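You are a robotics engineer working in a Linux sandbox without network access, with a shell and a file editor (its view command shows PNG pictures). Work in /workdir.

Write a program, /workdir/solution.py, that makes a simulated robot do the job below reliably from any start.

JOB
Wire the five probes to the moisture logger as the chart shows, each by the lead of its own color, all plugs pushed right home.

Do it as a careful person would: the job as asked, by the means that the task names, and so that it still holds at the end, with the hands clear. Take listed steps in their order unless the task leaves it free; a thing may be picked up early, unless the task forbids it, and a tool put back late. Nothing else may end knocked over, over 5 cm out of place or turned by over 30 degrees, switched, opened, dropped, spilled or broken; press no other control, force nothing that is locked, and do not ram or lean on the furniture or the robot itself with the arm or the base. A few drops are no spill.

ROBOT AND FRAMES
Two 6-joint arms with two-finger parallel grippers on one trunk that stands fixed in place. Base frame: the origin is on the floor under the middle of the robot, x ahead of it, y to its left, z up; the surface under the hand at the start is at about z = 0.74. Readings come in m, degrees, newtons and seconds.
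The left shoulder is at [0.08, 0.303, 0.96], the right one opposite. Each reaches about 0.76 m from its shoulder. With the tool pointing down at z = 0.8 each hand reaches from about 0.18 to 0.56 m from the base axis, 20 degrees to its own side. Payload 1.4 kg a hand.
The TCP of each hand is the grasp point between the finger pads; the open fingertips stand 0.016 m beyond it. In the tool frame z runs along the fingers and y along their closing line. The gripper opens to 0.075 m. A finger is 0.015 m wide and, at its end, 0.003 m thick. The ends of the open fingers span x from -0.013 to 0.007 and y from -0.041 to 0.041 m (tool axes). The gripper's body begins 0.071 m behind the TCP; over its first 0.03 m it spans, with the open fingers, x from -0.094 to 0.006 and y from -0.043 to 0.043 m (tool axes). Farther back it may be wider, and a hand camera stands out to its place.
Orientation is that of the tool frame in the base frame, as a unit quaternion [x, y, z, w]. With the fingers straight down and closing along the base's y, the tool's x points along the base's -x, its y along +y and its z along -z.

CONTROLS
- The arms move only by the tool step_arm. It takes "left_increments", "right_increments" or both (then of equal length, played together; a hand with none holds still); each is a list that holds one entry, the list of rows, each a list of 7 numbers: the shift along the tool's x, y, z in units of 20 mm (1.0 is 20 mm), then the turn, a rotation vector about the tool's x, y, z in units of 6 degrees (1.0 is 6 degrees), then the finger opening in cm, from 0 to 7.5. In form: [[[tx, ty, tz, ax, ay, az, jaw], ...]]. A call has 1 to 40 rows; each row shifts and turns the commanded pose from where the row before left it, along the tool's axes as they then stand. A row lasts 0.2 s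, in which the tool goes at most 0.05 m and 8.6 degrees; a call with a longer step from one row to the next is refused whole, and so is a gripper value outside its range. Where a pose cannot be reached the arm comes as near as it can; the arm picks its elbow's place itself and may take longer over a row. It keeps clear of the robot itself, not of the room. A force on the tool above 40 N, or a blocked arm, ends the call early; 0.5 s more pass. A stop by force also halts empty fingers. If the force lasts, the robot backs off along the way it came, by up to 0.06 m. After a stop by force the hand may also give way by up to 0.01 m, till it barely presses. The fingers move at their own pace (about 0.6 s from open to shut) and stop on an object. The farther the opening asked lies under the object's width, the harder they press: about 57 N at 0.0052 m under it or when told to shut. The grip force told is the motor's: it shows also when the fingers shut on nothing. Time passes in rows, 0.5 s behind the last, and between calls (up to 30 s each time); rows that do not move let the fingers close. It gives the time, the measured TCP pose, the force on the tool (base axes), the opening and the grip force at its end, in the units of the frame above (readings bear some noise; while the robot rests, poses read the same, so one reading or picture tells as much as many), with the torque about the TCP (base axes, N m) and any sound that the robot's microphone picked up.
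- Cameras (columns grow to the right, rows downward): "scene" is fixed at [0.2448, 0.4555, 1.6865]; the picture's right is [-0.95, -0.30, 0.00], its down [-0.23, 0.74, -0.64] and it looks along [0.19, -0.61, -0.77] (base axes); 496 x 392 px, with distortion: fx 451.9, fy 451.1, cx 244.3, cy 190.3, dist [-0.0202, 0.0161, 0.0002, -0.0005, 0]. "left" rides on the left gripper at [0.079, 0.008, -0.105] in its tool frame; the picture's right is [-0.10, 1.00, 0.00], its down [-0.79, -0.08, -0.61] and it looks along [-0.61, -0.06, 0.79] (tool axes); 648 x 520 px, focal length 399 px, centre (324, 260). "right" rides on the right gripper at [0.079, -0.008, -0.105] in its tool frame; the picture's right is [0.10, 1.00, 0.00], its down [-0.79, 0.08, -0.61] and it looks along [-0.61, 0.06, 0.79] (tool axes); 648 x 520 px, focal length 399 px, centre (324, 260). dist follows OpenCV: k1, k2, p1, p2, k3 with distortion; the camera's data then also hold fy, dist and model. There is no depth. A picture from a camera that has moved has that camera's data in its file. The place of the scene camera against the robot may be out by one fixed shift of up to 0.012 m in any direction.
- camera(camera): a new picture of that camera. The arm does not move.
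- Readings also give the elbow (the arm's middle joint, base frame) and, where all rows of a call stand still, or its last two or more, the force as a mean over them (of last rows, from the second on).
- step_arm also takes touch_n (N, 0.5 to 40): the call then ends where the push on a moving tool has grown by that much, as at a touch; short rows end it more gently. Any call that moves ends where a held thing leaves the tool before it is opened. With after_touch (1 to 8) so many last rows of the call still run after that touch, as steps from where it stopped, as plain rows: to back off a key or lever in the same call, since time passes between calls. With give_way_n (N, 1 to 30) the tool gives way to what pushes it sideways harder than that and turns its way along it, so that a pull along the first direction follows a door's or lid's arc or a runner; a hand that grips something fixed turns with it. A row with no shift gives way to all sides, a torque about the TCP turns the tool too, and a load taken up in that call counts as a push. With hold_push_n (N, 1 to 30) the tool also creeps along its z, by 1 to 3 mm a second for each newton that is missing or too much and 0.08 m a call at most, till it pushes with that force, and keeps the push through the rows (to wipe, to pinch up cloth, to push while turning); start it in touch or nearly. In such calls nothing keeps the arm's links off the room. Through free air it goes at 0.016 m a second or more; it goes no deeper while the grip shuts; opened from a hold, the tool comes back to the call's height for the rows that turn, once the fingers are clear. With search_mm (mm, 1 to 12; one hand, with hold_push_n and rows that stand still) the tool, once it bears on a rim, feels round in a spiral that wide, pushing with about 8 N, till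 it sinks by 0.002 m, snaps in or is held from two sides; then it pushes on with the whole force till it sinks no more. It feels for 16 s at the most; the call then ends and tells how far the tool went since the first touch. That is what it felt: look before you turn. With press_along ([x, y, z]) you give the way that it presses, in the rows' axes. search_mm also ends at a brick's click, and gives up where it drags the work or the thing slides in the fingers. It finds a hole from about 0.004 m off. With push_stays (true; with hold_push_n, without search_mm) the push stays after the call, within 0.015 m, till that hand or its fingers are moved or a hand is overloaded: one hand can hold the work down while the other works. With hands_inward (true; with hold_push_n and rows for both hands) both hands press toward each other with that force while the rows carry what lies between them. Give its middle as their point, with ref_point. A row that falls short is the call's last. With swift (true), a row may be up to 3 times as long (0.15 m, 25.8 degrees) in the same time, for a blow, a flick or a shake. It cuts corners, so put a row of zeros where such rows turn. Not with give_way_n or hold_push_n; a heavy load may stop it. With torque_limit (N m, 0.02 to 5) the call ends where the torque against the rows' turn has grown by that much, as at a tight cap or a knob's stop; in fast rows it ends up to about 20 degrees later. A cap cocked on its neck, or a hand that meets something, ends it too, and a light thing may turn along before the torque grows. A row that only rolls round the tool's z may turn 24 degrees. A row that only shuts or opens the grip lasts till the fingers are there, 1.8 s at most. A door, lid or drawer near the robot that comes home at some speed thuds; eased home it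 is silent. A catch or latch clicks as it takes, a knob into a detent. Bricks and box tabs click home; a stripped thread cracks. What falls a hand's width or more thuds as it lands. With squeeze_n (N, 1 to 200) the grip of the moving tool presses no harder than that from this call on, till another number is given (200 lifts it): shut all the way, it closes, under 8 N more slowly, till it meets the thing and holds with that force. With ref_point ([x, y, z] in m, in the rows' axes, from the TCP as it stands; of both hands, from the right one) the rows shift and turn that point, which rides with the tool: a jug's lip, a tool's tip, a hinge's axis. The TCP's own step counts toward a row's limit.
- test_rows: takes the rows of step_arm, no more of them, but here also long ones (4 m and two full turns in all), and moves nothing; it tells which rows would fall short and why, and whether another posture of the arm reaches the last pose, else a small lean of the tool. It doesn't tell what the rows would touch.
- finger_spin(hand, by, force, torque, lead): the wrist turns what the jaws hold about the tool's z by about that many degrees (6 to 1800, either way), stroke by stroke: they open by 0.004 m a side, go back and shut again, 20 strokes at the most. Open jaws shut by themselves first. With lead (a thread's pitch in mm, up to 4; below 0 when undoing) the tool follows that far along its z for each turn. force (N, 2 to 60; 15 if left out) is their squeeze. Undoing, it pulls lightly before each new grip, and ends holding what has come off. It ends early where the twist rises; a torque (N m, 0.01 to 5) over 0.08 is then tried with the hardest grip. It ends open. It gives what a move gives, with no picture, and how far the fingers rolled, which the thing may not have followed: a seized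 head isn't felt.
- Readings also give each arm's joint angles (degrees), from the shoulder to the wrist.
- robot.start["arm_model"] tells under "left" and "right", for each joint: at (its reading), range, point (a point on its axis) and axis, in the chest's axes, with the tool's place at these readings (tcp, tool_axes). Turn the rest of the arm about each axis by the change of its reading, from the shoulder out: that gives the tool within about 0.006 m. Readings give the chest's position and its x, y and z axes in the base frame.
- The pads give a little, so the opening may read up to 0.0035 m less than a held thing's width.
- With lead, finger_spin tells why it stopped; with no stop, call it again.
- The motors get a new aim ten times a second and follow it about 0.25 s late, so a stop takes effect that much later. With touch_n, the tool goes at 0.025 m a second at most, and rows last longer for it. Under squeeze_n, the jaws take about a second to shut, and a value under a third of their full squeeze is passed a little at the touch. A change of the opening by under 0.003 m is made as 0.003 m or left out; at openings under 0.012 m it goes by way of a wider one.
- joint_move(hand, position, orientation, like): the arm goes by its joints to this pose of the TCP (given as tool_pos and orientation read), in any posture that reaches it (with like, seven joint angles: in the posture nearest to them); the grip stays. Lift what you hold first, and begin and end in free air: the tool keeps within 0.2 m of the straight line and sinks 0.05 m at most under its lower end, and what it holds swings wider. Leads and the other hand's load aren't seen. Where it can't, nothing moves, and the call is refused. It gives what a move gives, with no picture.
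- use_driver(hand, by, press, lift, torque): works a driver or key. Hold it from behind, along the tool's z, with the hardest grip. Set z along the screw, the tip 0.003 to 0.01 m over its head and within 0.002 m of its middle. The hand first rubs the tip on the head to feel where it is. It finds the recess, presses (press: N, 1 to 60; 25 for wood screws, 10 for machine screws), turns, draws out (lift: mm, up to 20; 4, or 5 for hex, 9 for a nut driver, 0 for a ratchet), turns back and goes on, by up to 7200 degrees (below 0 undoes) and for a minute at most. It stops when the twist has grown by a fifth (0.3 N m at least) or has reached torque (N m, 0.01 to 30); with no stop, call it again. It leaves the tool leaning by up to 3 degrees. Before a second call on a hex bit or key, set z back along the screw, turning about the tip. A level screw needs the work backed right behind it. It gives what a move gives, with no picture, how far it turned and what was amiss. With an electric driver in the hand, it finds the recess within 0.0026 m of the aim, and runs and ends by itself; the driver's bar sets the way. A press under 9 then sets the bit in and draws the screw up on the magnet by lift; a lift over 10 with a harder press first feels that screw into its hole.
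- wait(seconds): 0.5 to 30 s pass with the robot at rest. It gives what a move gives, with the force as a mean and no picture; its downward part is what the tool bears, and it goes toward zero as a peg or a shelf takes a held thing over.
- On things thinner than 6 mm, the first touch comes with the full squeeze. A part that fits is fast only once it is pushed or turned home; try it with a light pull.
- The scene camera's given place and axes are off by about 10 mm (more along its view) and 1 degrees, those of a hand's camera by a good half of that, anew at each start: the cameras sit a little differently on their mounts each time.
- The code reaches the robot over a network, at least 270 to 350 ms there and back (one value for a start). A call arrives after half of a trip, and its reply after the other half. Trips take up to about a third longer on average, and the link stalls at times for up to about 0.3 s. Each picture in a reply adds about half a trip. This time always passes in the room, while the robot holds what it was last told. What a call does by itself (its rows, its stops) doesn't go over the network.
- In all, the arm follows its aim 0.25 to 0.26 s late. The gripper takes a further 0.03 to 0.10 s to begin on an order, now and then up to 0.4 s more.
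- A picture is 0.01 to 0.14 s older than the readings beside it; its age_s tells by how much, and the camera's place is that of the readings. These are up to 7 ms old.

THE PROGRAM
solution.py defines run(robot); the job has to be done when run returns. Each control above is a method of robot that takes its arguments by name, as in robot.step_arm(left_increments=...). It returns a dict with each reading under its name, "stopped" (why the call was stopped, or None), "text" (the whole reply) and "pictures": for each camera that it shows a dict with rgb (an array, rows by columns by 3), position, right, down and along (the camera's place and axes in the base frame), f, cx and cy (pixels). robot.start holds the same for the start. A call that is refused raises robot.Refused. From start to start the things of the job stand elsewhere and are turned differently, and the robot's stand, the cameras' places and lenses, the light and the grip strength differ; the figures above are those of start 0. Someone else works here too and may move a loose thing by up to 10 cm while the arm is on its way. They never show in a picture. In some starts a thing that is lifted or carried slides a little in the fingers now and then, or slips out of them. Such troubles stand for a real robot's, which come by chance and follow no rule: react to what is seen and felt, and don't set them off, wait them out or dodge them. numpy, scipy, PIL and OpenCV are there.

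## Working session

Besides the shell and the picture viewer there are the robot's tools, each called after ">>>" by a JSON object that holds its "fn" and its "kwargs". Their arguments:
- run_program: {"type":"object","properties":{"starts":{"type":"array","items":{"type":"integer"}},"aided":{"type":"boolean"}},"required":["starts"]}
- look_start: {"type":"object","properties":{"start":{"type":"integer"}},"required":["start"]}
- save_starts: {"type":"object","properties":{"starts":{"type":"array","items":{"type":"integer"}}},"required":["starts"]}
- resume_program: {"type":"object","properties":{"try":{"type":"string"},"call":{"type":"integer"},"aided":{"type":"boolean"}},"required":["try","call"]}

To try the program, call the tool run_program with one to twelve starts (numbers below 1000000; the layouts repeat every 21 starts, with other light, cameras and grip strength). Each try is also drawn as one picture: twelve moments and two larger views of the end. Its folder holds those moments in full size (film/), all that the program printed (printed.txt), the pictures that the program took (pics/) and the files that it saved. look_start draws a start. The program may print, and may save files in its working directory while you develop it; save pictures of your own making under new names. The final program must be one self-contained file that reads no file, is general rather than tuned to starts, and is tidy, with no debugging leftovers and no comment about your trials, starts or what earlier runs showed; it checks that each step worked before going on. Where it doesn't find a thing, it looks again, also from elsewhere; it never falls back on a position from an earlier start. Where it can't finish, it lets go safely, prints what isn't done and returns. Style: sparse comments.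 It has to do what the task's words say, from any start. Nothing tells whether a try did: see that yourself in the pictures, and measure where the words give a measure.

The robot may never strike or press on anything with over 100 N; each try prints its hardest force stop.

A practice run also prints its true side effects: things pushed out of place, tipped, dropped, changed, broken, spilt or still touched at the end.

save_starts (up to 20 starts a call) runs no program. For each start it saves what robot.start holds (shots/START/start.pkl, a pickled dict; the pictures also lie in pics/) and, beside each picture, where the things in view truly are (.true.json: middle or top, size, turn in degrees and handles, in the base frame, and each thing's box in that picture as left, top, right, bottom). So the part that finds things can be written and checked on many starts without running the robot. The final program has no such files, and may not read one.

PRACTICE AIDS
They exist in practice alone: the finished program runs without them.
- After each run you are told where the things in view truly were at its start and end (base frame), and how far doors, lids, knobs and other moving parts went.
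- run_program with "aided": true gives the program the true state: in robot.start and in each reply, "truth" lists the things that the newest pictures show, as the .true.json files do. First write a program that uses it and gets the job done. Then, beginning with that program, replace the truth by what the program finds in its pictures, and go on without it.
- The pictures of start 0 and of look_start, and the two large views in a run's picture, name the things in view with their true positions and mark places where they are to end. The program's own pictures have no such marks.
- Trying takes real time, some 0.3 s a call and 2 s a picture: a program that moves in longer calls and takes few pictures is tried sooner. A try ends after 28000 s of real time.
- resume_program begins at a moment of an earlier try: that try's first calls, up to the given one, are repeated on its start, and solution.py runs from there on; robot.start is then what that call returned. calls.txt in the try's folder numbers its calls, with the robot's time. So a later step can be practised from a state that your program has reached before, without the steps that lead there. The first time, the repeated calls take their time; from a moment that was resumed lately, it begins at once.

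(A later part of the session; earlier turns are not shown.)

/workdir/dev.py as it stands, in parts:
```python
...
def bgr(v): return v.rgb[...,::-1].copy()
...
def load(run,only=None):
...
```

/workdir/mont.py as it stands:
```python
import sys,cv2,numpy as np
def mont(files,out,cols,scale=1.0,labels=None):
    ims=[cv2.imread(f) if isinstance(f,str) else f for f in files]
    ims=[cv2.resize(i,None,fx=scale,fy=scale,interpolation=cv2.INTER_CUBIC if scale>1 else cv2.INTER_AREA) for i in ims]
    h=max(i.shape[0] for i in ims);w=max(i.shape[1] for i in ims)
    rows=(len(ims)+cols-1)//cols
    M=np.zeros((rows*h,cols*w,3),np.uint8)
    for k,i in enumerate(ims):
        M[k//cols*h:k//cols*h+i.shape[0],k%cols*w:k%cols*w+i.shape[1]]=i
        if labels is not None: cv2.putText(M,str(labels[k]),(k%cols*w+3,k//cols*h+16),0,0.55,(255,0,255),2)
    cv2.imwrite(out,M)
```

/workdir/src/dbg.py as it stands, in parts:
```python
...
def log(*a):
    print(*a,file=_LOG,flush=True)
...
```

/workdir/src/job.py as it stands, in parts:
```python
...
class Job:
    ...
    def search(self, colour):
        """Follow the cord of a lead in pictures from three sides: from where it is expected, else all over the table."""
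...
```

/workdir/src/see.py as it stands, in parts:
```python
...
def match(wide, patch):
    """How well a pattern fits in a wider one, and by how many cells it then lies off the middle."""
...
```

```bash
cd /workdir && cat > t56.py <<'EOF'
import re,glob,numpy as np
def nums(s): return [float(x) for x in re.findall(r'-?\d+\.?\d*(?:e-?\d+)?',s)]
rows=[]
for f in glob.glob('runs/0[234]*/log.txt'):
    for l in open(f):
        m=re.search(r'lag \[([^\]]*)\]',l)
        if m:
            g=nums(m.group(1)); pitch=sum(g[1:4]); rows.append((np.hypot(pitch,np.hypot(g[4],g[0])),'blocked' in l,f[5:16],l.split()[0],g))
rows.sort(key=lambda r:r[0])
for r in rows:
    if r[0]>20 or r[1]: print('%.1f'%r[0],*r[1:])
EOF
python3 t56.py | head -90
```

```text
6.3 True 022_start10 #976 [-0.6, 11.7, 4.8, -10.7, 2.5, -3.1]
17.5 True 022_start14 #203 [-0.1, 11.9, 6.8, -2.8, -7.4, 2.3]
19.5 True 022_start14 #205 [-0.0, 12.7, 7.6, -2.6, -8.1, 2.4]
19.9 True 022_start16 #358 [0.1, 5.8, 3.9, 10.2, 0.9, -0.4]
20.0 False 026_start15 #366 [0.1, 4.0, 3.6, 6.5, 14.2, 1.8]
20.0 False 022_start5/ #751 [0.0, 7.6, 4.1, 8.3, -1.0, 0.7]
20.0 False 026_start0/ #325 [0.0, 5.9, 4.1, 10.0, 1.1, -0.8]
20.1 False 021_start6/ #1046 [-0.1, 7.7, 5.7, 6.6, 1.6, -0.7]
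20.1 False 022_start15 #610 [-0.1, 5.3, 3.8, 11.0, 0.3, -0.1]
20.1 False 034_start47 #469 [-0.6, 6.7, 4.6, 7.5, -7.1, 0.4]
20.1 False 022_start9/ #216 [0.0, 7.0, 4.5, 8.6, -0.6, 0.0]
20.1 False 022_start15 #440 [-0.0, 8.0, 4.6, 7.5, 0.7, 0.4]
20.1 False 022_start11 #441 [0.3, 8.3, 5.6, 6.2, 0.8, -0.1]
20.1 False 021_start4/ #379 [-0.0, 6.3, 5.1, 8.6, -2.4, 0.2]
20.1 False 026_start15 #364 [-0.3, 5.6, 4.8, 5.4, 12.5, -0.2]
20.2 False 022_start14 #703 [0.3, 9.8, 3.7, 6.7, -0.4, 0.1]
20.2 False 022_start17 #310 [-0.1, 8.3, 5.1, 6.8, 0.8, -0.2]
20.2 False 034_start47 #487 [-1.1, 7.0, 4.7, 7.2, -7.1, 0.5]
20.2 False 026_start3/ #699 [-0.0, 7.1, 4.7, 8.4, 1.0, -0.5]
20.2 False 022_start9/ #350 [-0.1, 7.4, 5.0, 7.8, 1.1, -0.6]
20.2 False 034_start47 #486 [-0.8, 6.9, 4.9, 6.5, -8.6, -0.2]
20.3 False 021_start0/ #378 [-0.9, 3.6, 5.4, 11.2, -1.9, -0.7]
20.3 False 022_start14 #701 [0.1, 9.0, 4.8, 6.5, -0.6, 0.3]
20.3 False 034_start44 #152 [-0.1, 6.5, 2.9, 10.9, 0.7, 0.3]
20.4 False 022_start16 #257 [-0.1, 6.5, 4.9, 8.7, 3.2, 0.5]
20.4 False 026_start15 #562 [-1.7, 1.0, 10.1, 9.1, -1.9, -1.0]
20.4 False 026_start1/ #543 [-0.4, 5.7, 4.6, 10.1, -0.6, 0.1]
20.4 False 026_start0/ #773 [-0.3, 6.6, 5.0, 8.8, 1.2, -0.8]
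20.5 False 021_start0/ #171 [-0.1, 8.5, 6.3, 5.6, 1.6, -0.6]
20.5 False 021_start5/ #198 [0.1, 9.2, 5.8, 5.5, -0.1, 0.2]
20.5 False 022_start15 #445 [-0.1, 8.4, 5.7, 6.4, -1.0, -0.1]
20.7 False 021_start0/ #792 [-0.0, 8.2, 5.0, 7.5, 0.7, -0.4]
20.7 False 026_start1/ #675 [-0.0, 7.3, 4.8, 8.6, 0.8, -0.2]
20.7 False 026_start1/ #803 [-0.1, 6.2, 4.5, 10.0, -0.8, 0.2]
20.8 False 043_start47 #169 [-0.3, 6.0, 6.2, 8.6, -1.2, 0.3]
20.8 False 026_start10 #190 [-0.1, 6.3, 4.3, 10.2, 1.4, -0.6]
21.0 False 021_start5/ #540 [-0.0, 6.5, 4.6, 9.6, -3.3, 1.0]
21.0 False 026_start3/ #179 [0.0, 6.3, 4.2, 10.3, -2.7, -0.2]
21.0 False 026_start15 #635 [0.1, 6.9, 4.1, 10.0, 0.4, 0.1]
21.0 False 021_start5/ #357 [-0.1, 6.9, 4.5, 9.6, -1.1, 0.5]
21.0 False 034_start47 #473 [0.3, 6.5, 4.1, 9.8, -5.1, 0.4]
21.0 False 022_start16 #253 [0.1, 7.1, 4.3, 9.3, 3.8, 0.9]
21.1 False 034_start47 #490 [0.0, 6.9, 4.1, 9.2, -6.2, 0.6]
21.2 False 022_start11 #439 [-0.1, 8.0, 5.6, 7.6, 0.2, -0.3]
21.2 False 022_start14 #1209 [-0.0, 8.6, 4.9, 7.7, -0.4, 0.1]
21.2 False 022_start17 #674 [-0.0, 8.2, 5.5, 7.5, 0.6, -0.1]
21.2 False 021_start2/ #435 [-0.1, 7.2, 4.8, 9.2, 0.8, -0.5]
21.3 False 022_start14 #1211 [-0.4, 8.5, 4.5, 8.3, 0.4, -0.1]
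21.3 False 026_start12 #170 [-0.0, 7.1, 4.4, 9.8, 0.7, -0.2]
21.3 False 022_start12 #534 [0.1, 7.5, 5.4, 8.4, -0.8, -0.4]
21.4 False 034_start47 #456 [0.5, 6.5, 4.1, 10.4, -3.9, -0.1]
21.5 False 022_start15 #184 [0.0, 7.5, 5.4, 8.6, 0.5, -0.1]
21.5 False 026_start3/ #558 [-0.4, 6.2, 4.8, 10.5, -0.6, 0.4]
21.5 False 026_start3/ #566 [-0.5, 6.2, 5.0, 10.3, -0.8, 0.4]
21.5 False 026_start0/ #945 [-0.0, 7.4, 4.8, 9.3, 1.1, -0.9]
21.6 False 022_start12 #267 [0.1, 8.4, 4.7, 8.5, 0.1, -0.1]
21.6 False 022_start15 #795 [-0.0, 6.8, 4.6, 10.2, 0.3, 0.0]
21.6 False 021_start0/ #382 [-0.8, 4.9, 4.1, 12.5, -2.2, -0.6]
21.6 False 034_start47 #603 [0.1, 8.2, 5.0, 8.4, -1.2, 0.8]
21.7 False 021_start6/ #466 [0.0, 9.7, 6.1, 5.8, 2.0, -0.7]
21.7 False 021_start0/ #369 [-0.1, 5.0, 4.4, 12.3, -1.1, -0.8]
21.7 False 026_start0/ #182 [-0.1, 7.3, 4.8, 9.6, 1.4, -0.7]
21.8 False 026_start15 #235 [-0.0, 5.3, 4.2, 11.9, -3.9, -0.5]
21.8 False 026_start12 #403 [-0.1, 6.9, 4.8, 10.1, -0.1, -0.2]
21.8 False 026_start10 #1103 [-0.1, 6.0, 4.2, 11.6, 1.0, -0.8]
21.9 False 022_start9/ #353 [0.2, 9.1, 5.0, 7.8, 1.2, -0.4]
22.0 False 026_start1/ #548 [-0.2, 7.4, 5.0, 9.6, 1.0, -0.5]
22.1 False 022_start5/ #759 [-0.3, 7.9, 4.7, 9.5, -0.4, 0.7]
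22.1 False 026_start0/ #327 [-0.4, 5.9, 5.2, 11.0, 1.1, -0.9]
22.2 False 034_start44 #190 [-0.0, 7.1, 4.9, 10.2, 1.4, -0.6]
22.3 False 022_start14 #702 [-0.1, 9.7, 5.6, 7.0, -0.7, 0.2]
22.3 False 026_start1/ #805 [0.1, 5.6, 5.3, 11.4, -1.3, 0.4]
22.3 False 021_start0/ #453 [-0.1, 6.8, 4.2, 11.3, 1.3, -0.9]
22.4 False 026_start15 #439 [0.1, 5.8, 4.4, 12.2, 0.5, 0.0]
22.5 False 022_start9/ #351 [0.1, 8.3, 5.6, 8.6, 1.1, -0.6]
22.7 False 022_start15 #441 [0.0, 8.9, 5.6, 8.2, 0.8, 0.5]
22.7 True 026_start10 #906 [-0.0, 7.3, 4.6, 10.8, 1.3, -1.1]
22.9 True 021_start3/ #482 [0.0, 7.7, 4.9, 10.3, 0.9, -0.5]
23.0 False 026_start15 #568 [-1.8, 1.8, 10.4, 10.7, -1.1, -0.6]
23.1 False 022_start16 #256 [0.6, 8.0, 4.8, 9.4, 6.4, 1.4]
23.1 False 026_start15 #550 [0.2, 5.6, 4.6, 12.9, 1.0, 0.9]
23.1 False 022_start5/ #752 [-0.0, 8.6, 5.2, 9.3, -1.2, 0.8]
23.2 False 026_start15 #637 [-0.4, 6.7, 5.4, 11.1, -0.7, 0.6]
23.3 False 026_start15 #182 [0.1, 6.1, 4.5, 12.6, 1.6, 0.4]
23.3 False 021_start5/ #541 [-0.0, 7.5, 5.6, 9.9, -3.7, 0.9]
23.3 False 026_start1/ #542 [0.1, 7.3, 5.1, 10.9, 0.0, -0.1]
23.3 False 021_start0/ #375 [-0.6, 5.2, 3.8, 14.3, -1.4, -0.7]
23.5 False 026_start15 #1285 [-0.1, 4.8, 4.5, 14.0, -2.8, -0.4]
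23.5 False 022_start11 #440 [-0.1, 8.8, 5.8, 8.9, 0.3, -0.2]
23.5 False 022_start14 #1210 [-0.0, 9.4, 5.5, 8.6, -0.5, 0.2]Traceback (most recent call last):
  File "/workdir/t56.py", line 11, in <module>
    if r[0]>20 or r[1]: print('%.1f'%r[0],*r[1:])
                        ~~~~~^^^^^^^^^^^^^^^^^^^^
BrokenPipeError: [Errno 32] Broken pipe
```

```bash
cd /workdir && grep -n 'hole .*None' runs/034*/log.txt | cut -c1-150; python3 - <<'EOF'
from dev import *
ims=[];lab=[]
import re
for run in ('034_start44','034_start47'):
    ns={int(l.split()[1]) for l in open(f'runs/{run}/log.txt') if re.match(r'\s*hole \d+ None',l)}
    job,V=load(run,ns)
    for v in V: ims.append(bgr(v)[40:300,194:454]); lab.append(f'{run[9:]}:{v.n}')
mont(ims,'v/a.png',4,1.2,lab)
EOF
```

```text
runs/034_start44/log.txt:716:  hole 450 None seat 1.4 true [0.391, -0.215, 0.825] tilt 7 yaw 94.0
runs/034_start44/log.txt:802:  hole 503 None seat 0.6 true [0.506, 0.04, 0.857] tilt 3 yaw -115.0
runs/034_start44/log.txt:1269:  hole 794 None seat 1.5 true [0.39, -0.312, 0.83] tilt 1 yaw 96.0
runs/034_start44/log.txt:1279:  hole 798 None seat 1.5 true [0.389, -0.312, 0.832] tilt 1 yaw 96.0
runs/034_start44/log.txt:1360:  hole 846 None seat 0.3 true [0.508, -0.538, 0.84] tilt 4 yaw 87.0
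runs/034_start44/log.txt:1366:  hole 850 None seat 0.3 true [0.508, -0.538, 0.844] tilt 3 yaw 87.0
runs/034_start47/log.txt:722:  hole 435 None seat 1.6 true [0.457, -0.216, 0.83] tilt 5 yaw -68.0
runs/034_start47/log.txt:1386:  hole 830 None seat 1.1 true [0.404, -0.185, 0.832] tilt 1 yaw 86.0
runs/034_start47/log.txt:1396:  hole 834 None seat 1.1 true [0.405, -0.183, 0.831] tilt 1 yaw 87.0
runs/034_start47/log.txt:1559:  hole 929 None seat 1.2 true [0.402, -0.185, 0.832] tilt 2 yaw 87.0
runs/034_start47/log.txt:1569:  hole 933 None seat 1.2 true [0.402, -0.184, 0.831] tilt 3 yaw 87.0
```

View /workdir/v/a.png

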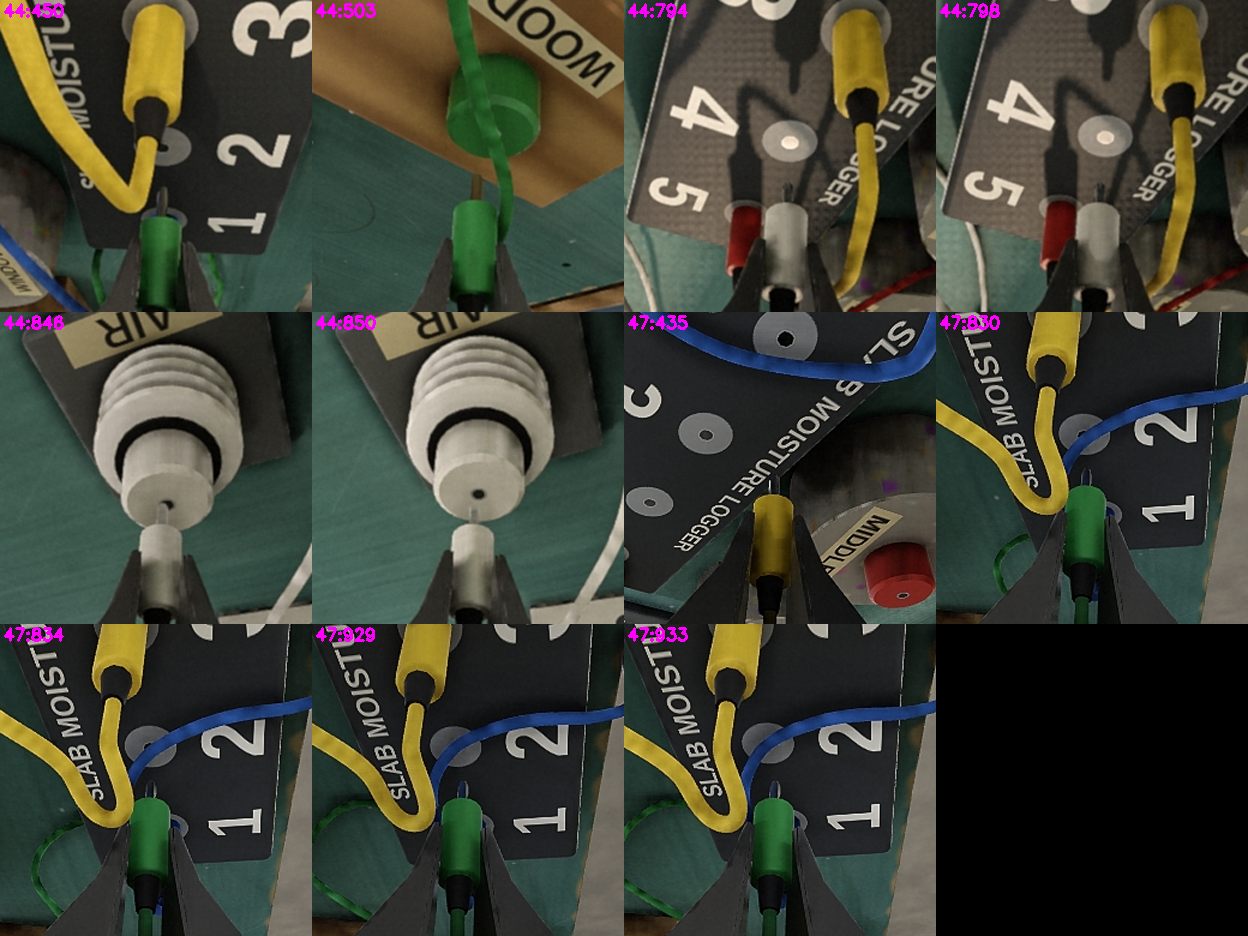

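```bash
cd /workdir && python3 t56.py | awk '$2=="True" || $1>23.5' | cut -c1-80 | head -60; awk '/CHECKPOINT 301/{f=1} /CHECKPOINT 473/{f=0} f' runs/034_start44/log.txt | grep -E 'offset|hole|pressed|held|push' | cut -c1-170
```

```text
6.3 True 022_start10 #976 [-0.6, 11.7, 4.8, -10.7, 2.5, -3.1]
17.5 True 022_start14 #203 [-0.1, 11.9, 6.8, -2.8, -7.4, 2.3]
19.5 True 022_start14 #205 [-0.0, 12.7, 7.6, -2.6, -8.1, 2.4]
19.9 True 022_start16 #358 [0.1, 5.8, 3.9, 10.2, 0.9, -0.4]
22.7 True 026_start10 #906 [-0.0, 7.3, 4.6, 10.8, 1.3, -1.1]
22.9 True 021_start3/ #482 [0.0, 7.7, 4.9, 10.3, 0.9, -0.5]
23.5 True 022_start13 #643 [0.1, 7.9, 4.2, 11.4, -0.7, 0.2]
23.5 True 022_start13 #661 [-0.4, 7.7, 4.8, 11.0, -1.4, 0.5]
23.6 False 022_start16 #254 [0.0, 7.6, 5.6, 10.0, 4.3, 0.9]
23.6 True 026_start1/ #184 [0.0, 6.5, 4.6, 12.5, 0.9, -0.4]
23.7 False 026_start0/ #772 [-0.1, 8.6, 5.4, 9.7, 1.3, -0.9]
23.8 True 022_start11 #659 [-0.1, 8.0, 4.3, 11.5, 1.0, -0.8]
23.8 True 022_start10 #925 [0.0, 7.4, 4.7, 11.7, 1.1, -1.0]
24.0 False 022_start15 #803 [0.4, 6.9, 5.7, 11.3, -1.9, -0.3]
24.1 True 022_start12 #627 [-0.0, 9.8, 2.0, 12.3, 1.3, -0.7]
24.2 False 034_start47 #475 [-0.6, 7.1, 5.4, 8.8, -11.4, 0.0]
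24.4 True 022_start15 #443 [0.4, 11.1, 5.0, 8.2, 1.6, 0.6]
24.4 False 026_start3/ #557 [0.0, 7.9, 5.2, 11.3, 0.8, 0.0]
24.4 False 034_start47 #492 [-0.6, 7.8, 5.5, 7.7, -12.5, -0.9]
24.5 True 026_start10 #193 [-0.4, 5.8, 5.2, 13.4, 1.6, -0.9]
24.5 True 026_start3/ #182 [0.5, 6.4, 5.7, 12.3, -2.0, -0.8]
24.5 True 021_start8/ #414 [-0.0, 8.0, 4.6, 11.9, -0.8, 0.0]
24.6 False 026_start15 #556 [-0.9, 3.4, 7.3, 13.9, -0.8, -0.1]
24.6 False 026_start10 #1106 [-0.1, 6.0, 5.6, 13.0, 1.2, -0.8]
24.7 False 022_start9/ #352 [0.0, 8.9, 6.2, 9.6, 1.3, -0.6]
24.8 True 026_start12 #173 [0.3, 7.1, 5.4, 12.3, -0.2, -0.0]
24.8 True 026_start12 #1248 [-0.1, 7.2, 4.9, 12.7, 0.8, -0.5]
24.8 True 026_start12 #1398 [0.1, 7.2, 4.9, 12.7, 1.2, -0.4]
24.9 False 021_start0/ #380 [1.2, 5.8, 3.6, 15.2, 3.4, 0.2]
24.9 False 034_start54 #515 [0.0, 8.9, 5.8, 10.2, -1.3, 0.7]
25.0 True 021_start5/ #366 [0.2, 8.0, 5.5, 11.4, -1.6, 0.2]
25.0 True 022_start11 #677 [-0.5, 8.0, 5.5, 11.4, -1.6, 0.3]
25.0 True 026_start12 #1287 [0.0, 7.2, 5.0, 12.8, 0.7, -0.4]
25.0 False 022_start15 #442 [0.0, 9.8, 5.9, 9.3, 0.7, 0.3]
25.0 True 026_start12 #993 [-0.0, 7.2, 4.7, 13.1, 0.9, -0.5]
25.0 False 021_start0/ #371 [0.1, 5.7, 4.9, 14.4, -1.1, -0.9]
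25.0 False 026_start0/ #326 [0.0, 7.5, 5.2, 12.3, 1.3, -0.9]
25.1 False 022_start15 #796 [0.1, 8.1, 5.4, 11.6, 0.4, -0.0]
25.1 True 026_start12 #1101 [-0.0, 7.3, 4.7, 13.1, 0.9, -0.4]
25.2 True 021_start2/ #444 [0.3, 8.1, 5.3, 11.8, -0.7, 0.2]
25.3 False 026_start3/ #565 [0.2, 8.5, 5.2, 11.5, 1.6, 0.2]
25.3 True 026_start10 #910 [-0.4, 6.7, 5.4, 13.1, 1.7, -0.8]
25.3 True 026_start12 #886 [-0.0, 7.3, 4.7, 13.3, 0.7, -0.4]
25.3 True 026_start12 #406 [0.3, 6.7, 5.9, 12.7, -0.7, 0.1]
25.3 True 034_start44 #154 [0.4, 7.1, 4.3, 13.9, -0.7, 0.6]
25.3 True 026_start12 #1140 [-0.0, 7.3, 4.7, 13.3, 1.2, -0.5]
25.5 True 021_start2/ #436 [0.0, 8.9, 5.7, 10.9, 0.8, -0.6]
25.5 True 021_start5/ #358 [0.1, 8.5, 5.3, 11.7, -1.3, 0.8]
25.7 True 043_start47 #178 [-0.3, 8.5, 4.8, 12.4, -0.4, -0.9]
25.7 True 026_start15 #442 [0.3, 5.3, 6.6, 13.8, -0.6, 0.4]
25.8 True 021_start4/ #453 [0.2, 7.8, 4.7, 13.3, -0.5, -0.3]
25.9 False 026_start1/ #804 [-0.1, 7.9, 5.2, 12.8, -0.9, 0.3]
25.9 True 022_start16 #361 [0.0, 7.8, 4.8, 13.3, 1.4, -0.6]
26.0 False 026_start15 #646 [-0.4, 7.9, 6.0, 12.1, -0.7, -0.1]
26.1 False 034_start47 #476 [-1.0, 8.1, 5.9, 9.9, -10.4, 0.7]
26.1 True 021_start3/ #492 [-0.0, 8.3, 5.8, 12.0, -1.0, -0.1]
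26.1 False 022_start16 #255 [-0.1, 8.5, 5.9, 11.3, 4.8, 0.9]
26.1 False 026_start0/ #336 [-0.3, 7.1, 5.7, 13.3, 1.5, -0.9]
26.2 True 043_start47 #167 [0.2, 9.3, 5.5, 11.3, -1.7, 0.8]
26.2 True 021_start3/ #484 [0.0, 8.7, 5.6, 11.9, 0.9, -0.4]
  held 316 green alpha 79.9 [ 3.6 -0.1] score 7.9 TRUE 82
  held 327 green alpha 22.5 [-0.9 -0.6] score 8.4 TRUE 29
  held 333 green alpha 24.0 [-0.9 -0.4] score 9.0 TRUE 15/29
  hole 333 [-1.2  0.9  0. ] seat 1.3 true [0.391, -0.215, 0.825] tilt 7 yaw 94.0
  offset 337 [ 0.8 -3.1] score 0.43 shift [-0.9  3.6] tip [ 2.  -0.3  3.8] true [0.393, -0.211, 0.811] tilt 8 yaw 94.0
  offset 343 [1.5 1.4] score 0.47 shift [0.4 3.8] tip [-1.2  0.1  4.3] true [0.39, -0.211, 0.811] tilt 8 yaw 94.0
  pressed -1.8
  offset 347 [0.9 1.1] score 0.44 shift [-0.4  5.4] tip [-1.7  1.3  4.2] true [0.39, -0.211, 0.811] tilt 8 yaw 95.0
  offset 352 [-1. -1.] score 0.43 shift [-1.   6.5] tip [-0.3  0.   4.5] true [0.391, -0.213, 0.811] tilt 8 yaw 95.0
  pressed -1.8
  offset 356 [-1.1 -0.9] score 0.43 shift [-0.4  4.1] tip [ 0.3 -2.3  4.4] true [0.391, -0.213, 0.811] tilt 8 yaw 95.0
  offset 363 [-3.  -0.7] score 0.42 shift [-0.8  6.8] tip [-0.5 -1.5  4.4] true [0.391, -0.214, 0.811] tilt 9 yaw 94.0
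  pressed -2.1
  offset 366 [-3.3 -0.8] score 0.41 shift [-0.7  6.6] tip [-0.4 -1.9  4.4] true [0.391, -0.214, 0.811] tilt 9 yaw 94.0
  offset 373 [-1.3 -1. ] score 0.43 shift [-0.7  7. ] tip [-0.   0.2  4.5] true [0.391, -0.212, 0.811] tilt 8 yaw 94.0
  pressed -1.9
  offset 377 [-1.2 -0.8] score 0.44 shift [-0.4  5.5] tip [ 0.1 -1.   4.4] true [0.391, -0.212, 0.811] tilt 8 yaw 94.0
  offset 383 [0.5 0.1] score 0.44 shift [0.3 4.7] tip [ 0.1 -0.1  4.3] true [0.391, -0.211, 0.811] tilt 8 yaw 95.0
  pressed -1.6
  offset 386 [0.4 0.1] score 0.45 shift [0.  4.8] tip [-0.2  0.1  4.2] true [0.391, -0.211, 0.811] tilt 8 yaw 94.0
  offset 393 [-0.3  0.1] score 0.43 shift [0.2 5.2] tip [-0.1 -0.4  4.3] true [0.391, -0.211, 0.811] tilt 8 yaw 94.0
  pressed -1.7
  offset 396 [-0.3  0. ] score 0.42 shift [-0.1  5.3] tip [-0.3 -0.4  4.4] true [0.391, -0.211, 0.811] tilt 8 yaw 94.0
  offset 403 [-0.9 -0.3] score 0.43 shift [-0.1  5. ] tip [-0.  -0.8  4. ] true [0.391, -0.211, 0.811] tilt 8 yaw 94.0
  pressed -1.7
  offset 407 [-0.9  0. ] score 0.41 shift [0.2 5. ] tip [-0.1 -1.2  4.3] true [0.391, -0.211, 0.811] tilt 8 yaw 94.0
  offset 414 [-0.4 -0. ] score 0.43 shift [0.7 5.6] tip [ 0.5 -0.   4.1] true [0.391, -0.211, 0.811] tilt 8 yaw 94.0
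  pressed -2.0
  offset 417 [-0.7 -0. ] score 0.4 shift [-0.6  8.5] tip [-0.8  2.8  4. ] true [0.391, -0.211, 0.811] tilt 8 yaw 94.0
  offset 421 [-1.7  1. ] score 0.41 shift [0.2 9.1] tip [-1.1  2.3  4.1] true [0.391, -0.211, 0.811] tilt 8 yaw 94.0
  pressed -2.1
  offset 425 [-1.4  1. ] score 0.41 shift [0.6 6.8] tip [-0.7  0.5  4. ] true [0.391, -0.211, 0.811] tilt 8 yaw 94.0
  offset 432 [-1.2 -1.8] score 0.4 shift [-0.1  7.5] tip [1.3 1.4 3.8] true [0.392, -0.211, 0.811] tilt 9 yaw 94.0
  pressed -1.8
  offset 436 [-0.9 -1.3] score 0.42 shift [-0.   7.4] tip [1.  1.8 3.8] true [0.392, -0.211, 0.811] tilt 9 yaw 94.0
  offset 443 [ 8.2 -2.7] score 0.43 shift [ 0.9 -2. ] tip [3.8 1.3 3.7] true [0.394, -0.21, 0.811] tilt 9 yaw 94.0
  held 446 green alpha 22.5 [-1.8 -0.7] score 8.3 TRUE 16/32
  held 448 green alpha 25.5 [-1.5 -0.3] score 8.4 TRUE 12/32
  held 450 green alpha 25.0 [-1.5 -0.3] score 8.4 TRUE 18/32
  hole 450 None seat 1.4 true [0.391, -0.215, 0.825] tilt 7 yaw 94.0
  held 454 green alpha 25.5 [-1.2  0. ] score 9.0 TRUE 18/32
  hole 454 [-1.   0.5 -0. ] seat 2.6 true [0.388, -0.215, 0.825] tilt 7 yaw 113.0
  offset 458 [ 6.9 -0.8] score 0.91 shift [ 0.3 -1.6] tip [0.4 1.2 3.1] true [0.39, -0.212, 0.811] tilt 8 yaw 113.0
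  offset 462 [-0.8  0.3] score 0.91 shift [ 0.4 -1.5] tip [ 1.4 -5.5  2.6] true [0.391, -0.217, 0.809] tilt 9 yaw 114.0
  pressed -4.1
  offset 465 [-4.4  0.4] score 0.86 shift [-0.5 -4.4] tip [-0.3 -7.  -1.5] true [0.391, -0.217, 0.807] tilt 10 yaw 113.0
  push 16 0 0 False
  push 21 0 0 False
  push 21 -3 0 False
  push 25 -3 0 False
  push 25 -6 0 True
  pushed True depth 13.2
```

```bash
cd /workdir && awk '/CHECKPOINT 798/{f=1} /CHECKPOINT 978/{f=0} f' runs/034_start47/log.txt | grep -E 'offset|hole|pressed|held|push' | cut -c1-170;  awk '/CHECKPOINT 399/{f=1} /CHECKPOINT 509/{f=0} f' runs/034_start47/log.txt | sed -n '/^hoist/,$p' | grep -v '^#.*pic' | cut -c1-170 | head -60
```

```text
  held 812 green alpha 71.0 [3.  0.5] score 8.3 TRUE 61/89
  held 822 green alpha 19.0 [0.6 0.2] score 9.9 TRUE -20/18
  held 830 green alpha 21.0 [0.9 0.3] score 9.3 TRUE 18/20
  hole 830 None seat 1.1 true [0.404, -0.185, 0.832] tilt 1 yaw 86.0
  held 834 green alpha 20.0 [0.9 0.3] score 9.0 TRUE 18/20
  hole 834 None seat 1.1 true [0.405, -0.183, 0.831] tilt 1 yaw 87.0
  held 838 green alpha 20.0 [0.9 0.3] score 8.5 TRUE 18/20
  hole 838 [-0.3  2.8  0. ] seat 2.3 true [0.405, -0.184, 0.833] tilt 1 yaw 116.0
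  offset 842 [-6.7  0.4] score 0.48 shift [-7.8  9.6] tip [-5.6  3.1  0.2] true [0.402, -0.179, 0.811] tilt 1 yaw 116.0
  pressed -1.1
  offset 845 [-6.   0.7] score 0.41 shift [-7.5  9.8] tip [-5.8  3.5  0.5] true [0.402, -0.179, 0.811] tilt 1 yaw 116.0
  offset 853 [11.   3.2] score 0.33 shift [0. 0.] tip [-6.7  8.8  0.4] true [0.401, -0.173, 0.811] tilt 2 yaw 116.0
  offset 860 [-12.7  -4. ] score 0.66 shift [-8.9  9.4] tip [-0.5 -1.4  0.4] true [0.406, -0.182, 0.811] tilt 1 yaw 116.0
  offset 868 [13.4  6.3] score 0.27 shift [ 0.2 -0.7] tip [-10.2   9.    0.6] true [0.397, -0.173, 0.811] tilt 3 yaw 116.0
  offset 875 [-13.8  -3.9] score 0.67 shift [-8.9  9.4] tip [-0.7 -1.1 -1.1] true [0.406, -0.182, 0.81] tilt 1 yaw 116.0
  offset 883 [7.8 6.4] score 0.17 shift [-0.6  5.7] tip [-9.2 10.3  0.3] true [0.399, -0.172, 0.811] tilt 3 yaw 116.0
  offset 890 [-5.  -7.3] score 0.42 shift [-9.   7.8] tip [-0.2  5.4  0.4] true [0.405, -0.174, 0.811] tilt 2 yaw 116.0
  offset 897 [12.2  4.4] score 0.22 shift [ 0.5 -2. ] tip [-7.7  7.1  0.7] true [0.399, -0.173, 0.811] tilt 3 yaw 116.0
  offset 904 [-13.3  -4.8] score 0.67 shift [-9.1  9.5] tip [ 0.6 -2.2  1.1] true [0.406, -0.181, 0.812] tilt 0 yaw 116.0
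  offset 911 [15.6  7.4] score 0.2 shift [ 0.7 -2.1] tip [-11.5   9.    0.8] true [0.396, -0.172, 0.811] tilt 4 yaw 116.0
  offset 918 [-13.6  -3.3] score 0.7 shift [-8.4  8.9] tip [-0.5 -2.5 -0.1] true [0.405, -0.181, 0.811] tilt 1 yaw 116.0
  offset 924 [2.9 5.8] score 0.24 shift [-2.7  8.7] tip [-8.9  8.8  0.5] true [0.398, -0.171, 0.811] tilt 4 yaw 116.0
  held 927 green alpha 20.0 [0.6 0.5] score 9.4 TRUE 18/26
  held 929 green alpha 21.0 [0.9 0.3] score 10.2 TRUE 18/22
  hole 929 None seat 1.2 true [0.402, -0.185, 0.832] tilt 2 yaw 87.0
  held 933 green alpha 21.0 [0.9 0.3] score 10.0 TRUE 18/24
  hole 933 None seat 1.2 true [0.402, -0.184, 0.831] tilt 3 yaw 87.0
  held 937 green alpha 23.0 [1.2 0.5] score 7.9 TRUE 20/24
  hole 937 [ 0.5  2.6 -0. ] seat 2.3 true [0.403, -0.182, 0.833] tilt 2 yaw 117.0
  offset 941 [-5.   0.6] score 0.37 shift [-8.2  9.3] tip [-7.2  4.8 -0.5] true [0.402, -0.177, 0.811] tilt 3 yaw 117.0
  pressed -1.0
  offset 944 [-5.2  0.5] score 0.36 shift [-8.1  9.3] tip [-6.6  4.   0.2] true [0.402, -0.177, 0.811] tilt 3 yaw 117.0
  offset 952 [10.2  4.3] score 0.34 shift [-0.7  1.1] tip [-8.4  9.3 -0.1] true [0.401, -0.174, 0.811] tilt 4 yaw 117.0
  offset 959 [-10.6  -5.4] score 0.6 shift [-9.7  8.4] tip [-1.   0.5 -0.2] true [0.406, -0.18, 0.811] tilt 1 yaw 117.0
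  offset 966 [10.7  6.9] score 0.24 shift [-1.   1.7] tip [-11.    9.    0.3] true [0.398, -0.174, 0.811] tilt 4 yaw 117.0
  offset 971 [1.5 0.7] score 0.58 shift [-0.6  1.3] tip [-1.4  1.8  0.7] true [0.406, -0.18, 0.812] tilt 1 yaw 117.0
  pressed -10.7
  offset 974 [-10.6   0.6] score 0.29 shift [-1.6 -1.4] tip [-2.5 -2.7 -9.9] true [0.407, -0.182, 0.802] tilt 1 yaw 117.0
  push 16 0 0 True
  pushed True depth 13.6
hoist [ 412.  -495.7  740. ] [ 401.6 -645.3  740. ] 14.2 [  57.4 -105.2]
#428 right t 1248.5 p [ 428.5  -69.7 1384.8] lag [ 0.2 -0.1 -0.6 -1.2  0.2  1.1] F [5.  0.8 8.6] open 11.8 53.5 elbow 48.2 48.4 
#429 right t 1249.9 p [ 429.   -69.7 1385.1] lag [ 0.2 -0.1 -0.8 -1.   0.2  0.8] F [3.2 0.9 4.6] open 11.8 52.7 elbow 48.3 48.5 
#430 right t 1258.8 p [ 443.2 -589.4 1376.9] lag [-0.3  0.9 -2.1 -1.8  0.5  0.7] F [-3.   4.2 -7.9] open 11.8 53.3 elbow 47.2 47.5 
#431 right t 1262.0 p [ 446.5 -662.8 1378.3] lag [-0.4  1.  -1.5 -1.2  0.6  0.6] F [-4.5  6.4 -8.2] open 11.8 53.3 elbow 47.8 47.9 
#432 right t 1266.0 p [ 448.6 -664.9 1187.8] lag [ 0.6  0.2  1.4 -0.1  0.8 -0.1] F [ 0.5 -1.2  2.7] open 11.8 53.0 elbow 48.0 47.9 
#433 right t 1273.1 p [ 432.6 -207.   902.2] lag [ 0.2  0.6  0.8 -0.6  0.4  0.5] F [ 0.  -1.5  3.2] open 11.8 53.2 elbow 91.8 91.7 
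#434 right t 1277.1 p [ 439.5 -216.4  838.2] lag [-0.2  0.6  0.5  2.7  0.9 -0.8] F [1.4 0.7 1.7] open 11.8 52.9 elbow 102.7 102.7 
  lid 435 0.3 [ 5.7 -8. ] share 0.69
  lid wide 0.45 [ 5. -9.] 0
  LOGGER MOVED [  421.8  -231.1 -1593.1]
  held 435 yellow alpha 23.0 [-3.   0.2] score 9.9 TRUE 16/24
  hole 435 None seat 1.6 true [0.457, -0.216, 0.83] tilt 5 yaw -68.0
#436 right t 1281.1 p [ 443.1 -216.   944.3] lag [-0.6 -0.8 -0.5  3.5  0.9 -1.1] F [ 0.1  1.5 -2.7] open 11.8 53.2 elbow 87.2 87.1 
  lid 437 0.65 [-1.9  6.7] share 0.51
  LOGGER MOVED [  428.5  -229.4 -1593.1]
#438 right t 1284.1 p [ 458.9 -214.4  849.2] lag [-0.4  1.4  1.3  6.3  1.4 -1. ] F [1.5 3.  2. ] open 11.8 53.0 elbow 102.8 102.8 
  lid 439 0.51 [ 0.2 -4.2] share 0.71
  held 439 yellow alpha 22.0 [-3.3  0.2] score 9.7 TRUE 15/27
  hole 439 [-4.   0.5 -0. ] seat 1.6 true [0.475, -0.218, 0.842] tilt 10 yaw -69.0
#440 right t 1287.2 p [ 427.4 -223.6  826.8] lag [-0.3 -1.6  1.   0.3  0.7 -0.4] F [ 5.2  2.  -1.9] open 11.8 52.6 elbow 115.3 115.2 
#441 right t 1288.6 p [ 424.3 -224.3  816.5] lag [-0.1  1.1 -0.3  0.3 -0.2 -0.2] F [-5.8 -0.8  2.8] open 11.8 52.8 elbow 115.3 115.3 
#442 right t 1290.1 p [ 424.3 -224.3  816.3] lag [-0.   1.7 -0.2  0.   0.   0.1] F [-4.8 -1.9  4.8] open 11.8 52.9 elbow 115.2 115.3 
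  offset 443 [-2.4 -0.6] score 0.87 shift [5.7 3.2] tip [ 6.   3.4 -2.4] true [0.436, -0.23, 0.808] tilt 8 yaw -69.0
#444 right t 1291.8 p [ 424.  -225.9  815.9] lag [-0.6  2.   1.2  0.3  2.4 -0.5] F [-1.4  1.9  7.3] open 11.8 52.9 elbow 115.3 115.3 
#445 right t 1293.4 p [ 421.8 -224.3  812.9] lag [-0.1  3.8  2.9  4.2 -1.1 -0.8] F [-1.   0.7 14.4] open 11.8 53.6 elbow 115.3 115.4 
  pressed -3.5
  offset 446 [-4.5 -1. ] score 0.83 shift [1.6 4.2] tip [ 3.1  3.4 -5.9] true [0.436, -0.23, 0.806] tilt 8 yaw -69.0
#447 right t 1295.3 p [ 421.2 -223.7  811.6] lag [-0.1  5.   3.6  5.3 -1.6 -1.1] F [-1.9 -0.1 17.3] open 11.8 52.7 elbow 115.5 115.5 
  push 16 0 0 False
#448 right t 1296.7 p [ 417.8 -223.1  808.2] lag [-0.2  6.2  4.2  6.5 -1.9 -1.2] F [-0.6  0.4 22.9] open 11.8 52.6 elbow 115.8 115.8 
  push 21 0 0 False
#449 right t 1298.1 p [ 417.3 -221.   807.2] lag [ 0.2  6.1  4.9  5.8 -1.   0.4] F [ 0.4 -0.3 24.5] open 11.8 53.2 elbow 115.8 115.8 
  push 21 -3 0 False
#450 right t 1299.5 p [ 416.8 -224.9  804.7] lag [-0.1  6.8  5.5  6.7 -4.   0.3] F [ 1.9  1.4 26.2] open 11.8 53.2 elbow 115.8 115.8 
  push 25 -3 0 False
#451 right t 1300.9 p [ 416.4 -222.6  804. ] lag [ 0.4  6.7  5.5  6.5 -2.2  0.6] F [ 2.6  0.2 27.1] open 11.8 52.9 elbow 116.0 116.0 
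  push 25 -6 0 False
#452 right t 1302.4 p [ 417.4 -226.   804.3] lag [-0.5  6.7  5.1  6.9 -6.1 -0.8] F [-0.3  0.8 26.9] open 12.1 52.5 elbow 115.9 115.8 
  push 25 0 0 False
#453 right t 1303.8 p [ 417.3 -224.5  804.8] lag [-0.5  6.9  4.8  7.5 -3.5 -0.6] F [-1.1  2.  26.9] open 12.1 53.2 elbow 115.7 115.6 
  push 25 3 0 False
#454 right t 1305.6 p [ 416.3 -221.4  802.7] lag [-0.3  6.5  5.1  7.2 -2.1  0.1] F [ 5.1  2.7 26.2] open 12.1 52.8 elbow 116.5 116.6 
  push 25 -9 0 False
#455 right t 1307.5 p [ 418.1 -221.7  806.6] lag [-0.3  4.9  5.1  6.2 -8.6  0.4] F [ 5.2  1.5 21.9] open 12.7 52.9 elbow 121.5 121.4 
  push 25 -4 4 False
#456 right t 1309.3 p [ 419.7 -219.8  803.7] lag [ 0.5  6.5  4.1 10.4 -3.9 -0.1] F [ 2.8 -1.7 20.2] open 11.8 52.9 elbow 110.2 110.3 
  push 25 -4 -4 False
#457 right t 1311.4 p [ 420.5 -221.5  801.6] lag [ 0.2  4.4  4.6  4.8 -4.4  1.2] F [ 6.   2.5 19.6] open 12.4 52.9 elbow 116.8 116.9 
  push 25 -12 0 False
#458 right t 1313.2 p [ 419.8 -222.6  801.3] lag [  0.1   5.6   5.1  10.6 -10.    0.4] F [ 6.9  1.5 22.4] open 12.7 53.0 elbow 117.1 117.1 
  push 29 -6 0 False
#459 right t 1314.6 p [ 418.  -224.7  796.4] lag [-0.6  7.9  5.7 12.6 -7.7  0.5] F [ 1.5  1.9 29.2] open 13.0 53.3 elbow 117.0 117.0 
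  push 33 -3 0 False
#460 right t 1316.0 p [ 417.5 -222.8  796.4] lag [-0.6  8.4  5.9 12.4 -6.9  0.1] F [ 1.4  1.5 30.1] open 13.0 52.8 elbow 116.2 116.3 
  push 36 0 0 False
#461 right t 1318.1 p [ 426.8 -222.7  805.8] lag [ 0.1  0.9  1.   0.1 -0.5  0.7] F [0.  0.1 6.7] open 12.7 53.2 elbow 115.5 115.3 
  pushed False depth 10.4
#462 right t 1319.3 p [ 425.9 -223.   804.4] lag [ 0.1  0.8  0.7  0.4 -0.4  0.9] F [0.4 0.3 3.3] open 18.6 0.1 elbow 115.5 115.6 
#463 right t 1320.9 p [ 426.5 -222.4  804.4] lag [ 0.1  0.7  0.9  0.3 -0.4  0.8] F [-1.3  0.8  4.1] open 12.7 53.2 elbow 115.5 115.4 
```

```bash
cd /workdir && python3 dg.py 026_start12 | cut -c1-330 | tail -22; python3 - <<'EOF'
from dev import *
job,V=load('034_start47',set())
k=job.arms[1].kin; print(k.wrist*1000,k.links*1000,k.shoulder*1000)
import re
sc={'port':[],'probe':[]}
for f in glob.glob('runs/026*/log.txt')+glob.glob('runs/03[234]*/log.txt'):
    first=None
    for l in open(f):
        t=l.strip()
        if t.startswith('plan '): end=t.split()[2]
        if t.startswith('hole '): cur=[]; sc[end].append(cur)
        if t.startswith('offset'): cur.append(float(re.search(r'score (\S+)',t).group(1)))
for e in sc:
    print(e,sorted((c[0],len(c)) for c in sc[e] if c))
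EOF
```

```text
== runs/026_start12
55 b (414,-445>115)(455,-422>118)v1 port:1.4 GR[0,0,15][-1,-1,3][-1,-2,3] 69 W|40 31?|29 28?|18 22? 22 HO 22 H-t3 22 H-t3 25 Ht2..ppp SEATED
110 b (502,-403>-85)v1 probe:inf GR[52,0,-33][4,-2,4][5,2,4] put[374,91]
130 b (414,44>137)v1 probe:3.4 GR[0,0,0][1,1,2][2,-1,2] 82? W|46 14?|35 29?|24 21? 34 34 Ht2..p STOP@171p STOP@173p STOP@175p STOP@177p STOP@179p STOP@181p STOP@183p STOP@185p STOP@187p STOP@189p STOP@191p STOP@193p STOP@195p 39 35 Ht6................................ 36 FAILED put[374,91]
326 b (392,74>-151)v1 probe:10.2 GL[0,0,0][0,0,4][2,3,4] put[374,91]
347 b (384,70>-172)v1 probe:4.9 GR[0,-6,0][0,1,1][1,-3,2] 87 W|46 54?|35 42?|24 54? 39 W|34 53?|22 21? 36 37 Ht3...p STOP@404p STOP@406p STOP@408p SEATED
412 y (406,193>132)(444,221>126)v1 port:13.5 GR[0,-24,0][2,1,-1][2,-2,1] put[418,-387] HO
438 y (416,-419>119)v1 port:0.3 GR[0,0,8][-1,-2,4][-1,-2,4] 74 W|40 25?|29 24?|18 1 27 HO 27 Ht2...ppp SEATED
489 y (426,-513>-109)v1 probe:0.9 GR[0,0,15][-3,-1,3][-2,3,4] 68 W|40 34|32 28|21 29|16 29 38 W|32 29|27 31|16 31 37 W|31 23?|20 27|16 32 37 W|32 27?|20 29|10 34 37 36 H-t2 41 H-t2 41 H-t0 39 H-t1 38 37 H-t2 38 H-t3 45 H-t2 40 H-t4 35 FAILED put[436,-466]
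600 logger y (460,-435>175)v1 probe:7.1 GR[-36,0,0][1,-1,5] STOP@612[2,2,4] 87? W|40 48?|29 -6?|18 53? -2? 0? 2? FAILED put[435,-446]
640 y (446,-403>-127)v1 probe:5.6 GR[-36,0,8][-2,0,5][-2,3,5] 77 W|40 54|29 54|18 54 56 W|40 53?|29 54|18 54? 56 W|40 54?|29 54|18 54? 57 W|40 54?|29 54?|18 54? 56 FAILED put[435,-446]
713 logger y (438,-417>-143)v1 probe:3.4 GR[12,0,0][-1,0,5][0,2,5] 86 W|40 29|35 25|31 21 46 W|40 40?|29 42?|18 20 42 W|36 14?|26 14|14 19 41 W|36 37?|24 13?|14 16 39 40 H-t0 40 H-t0 38 H-t1 41 H-t1 38 38 H-t1 39 H-t2 46 H-t1 39 H-t6 39 FAILED put[433,-429]
821 sock logger y (440,-397>-152)v1 probe:1.9 GR[0,0,0][2,0,5][3,2,5] 82 W|43 23 49 W|43 23 47 W|41 42?|30 19 45 W|40 13?|28 16 42 42 Ht1.. STOP@886p STOP@888p STOP@890p STOP@892p STOP@894p STOP@896p STOP@898p STOP@900p STOP@902p STOP@904p STOP@906p STOP@908p STOP@910p STOP@912p 47 FAILED put[475,-410]
921 logger y (469,-376>-139)v1 probe:4.0 GR[-24,0,0][-1,2,5][0,5,6] 82 W|43 52?|32 13?|21 16 46 W|40 14 45 W|40 13?|28 15|18 54|6 41 42 W|36 20 42 42 Ht2.. STOP@993p STOP@995p STOP@997p STOP@999p STOP@1001p STOP@1003p STOP@1005p STOP@1007p STOP@1009p STOP@1011p STOP@1013p STOP@1015p STOP@1017p STOP@1019p 46 FAILED put[464,-400]
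1028 logger y (460,-364>-147)v1 probe:2.7 GR[0,6,0][0,2,4][1,5,5] 82 W|43 17?|32 19?|21 13? 45 W|40 9?|28 15 43 W|37 8?|26 14?|15 26 42 W|36 30?|25 13 43 43 Ht2.. STOP@1101p STOP@1103p STOP@1105p STOP@1107p STOP@1109p STOP@1111p STOP@1113p STOP@1115p STOP@1117p STOP@1119p STOP@1121p STOP@1123p STOP@1125p STOP@1127p 43 41 Ht2.. S
1175 logger y (455,-346>-148)v1 probe:2.3 GR[-12,0,0][-1,1,5][0,4,6] 82 W|43 43?|32 15 46 W|40 26?|29 14 44 W|38 14?|28 32|23 52|12 44|1 43 41 W|36 15 42 43 Ht1.. STOP@1248p STOP@1250p STOP@1252p STOP@1254p STOP@1256p STOP@1258p STOP@1260p STOP@1262p STOP@1264p STOP@1266p STOP@1268p STOP@1270p STOP@1272p STOP@1274p 42 42 Ht1.. S
1322 y (454,-329>-152)v1 probe:1.2 GR[0,0,0][1,0,5][2,2,5] 82 W|43 54?|32 23?|21 40? 76 W|43 12?|32 26?|21 52? 65 W|43 53?|32 54?|21 52|10 44|-1 44 42 W|36 14 42 41 Ht1.. STOP@1398p STOP@1400
[ -44.1   -0.  -166.3] [  4.4-264.j  251.9 +14.9j   0.1 +74.j ] (19.972973854219397-40.90000000000005j)
port [(0.32, 3), (0.36, 3), (0.37, 7), (0.4, 5), (0.43, 22), (0.44, 4), (0.46, 3), (0.47, 5), (0.48, 13), (0.52, 23), (0.54, 2), (0.67, 3), (0.82, 4), (0.83, 3), (0.85, 3), (0.87, 2), (0.87, 3), (0.87, 5), (0.88, 2), (0.88, 3), (0.88, 3), (0.89, 2), (0.89, 2), (0.89, 3), (0.89, 3), (0.89, 3), (0.9, 1), (0.9, 2), (0.9, 3), (0.9, 3), (0.9, 3), (0.9, 4), (0.91, 3), (0.91, 3), (0.91, 3), (0.91, 3), (0.91, 3), (0.91, 3), (0.91, 3), (0.91, 3), (0.91, 3), (0.91, 4), (0.92, 3), (0.92, 3), (0.92, 3), (0.92, 3), (0.92, 4), (0.93, 3), (0.93, 3), (0.93, 5)]
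probe [(0.25, 2), (0.34, 4), (0.35, 2), (0.37, 2), (0.4, 2), (0.41, 2), (0.42, 2), (0.42, 2), (0.42, 2), (0.43, 2), (0.44, 2), (0.45, 2), (0.46, 5), (0.47, 2), (0.47, 3), (0.48, 3), (0.48, 3), (0.49, 4), (0.5, 3), (0.54, 2), (0.55, 2), (0.56, 2), (0.58, 2), (0.59, 3), (0.6, 3), (0.61, 2), (0.62, 3), (0.64, 2), (0.64, 3), (0.66, 3), (0.67, 2), (0.7, 5), (0.71, 2), (0.71, 5), (0.72, 3), (0.73, 2), (0.73, 32), (0.74, 3), (0.75, 2), (0.77, 3), (0.77, 4), (0.78, 7), (0.79, 3), (0.8, 4), (0.81, 3), (0.81, 5), (0.82, 2), (0.82, 6), (0.83, 3), (0.84, 3), (0.85, 3), (0.86, 3), (0.9, 3), (0.9, 15)]
```

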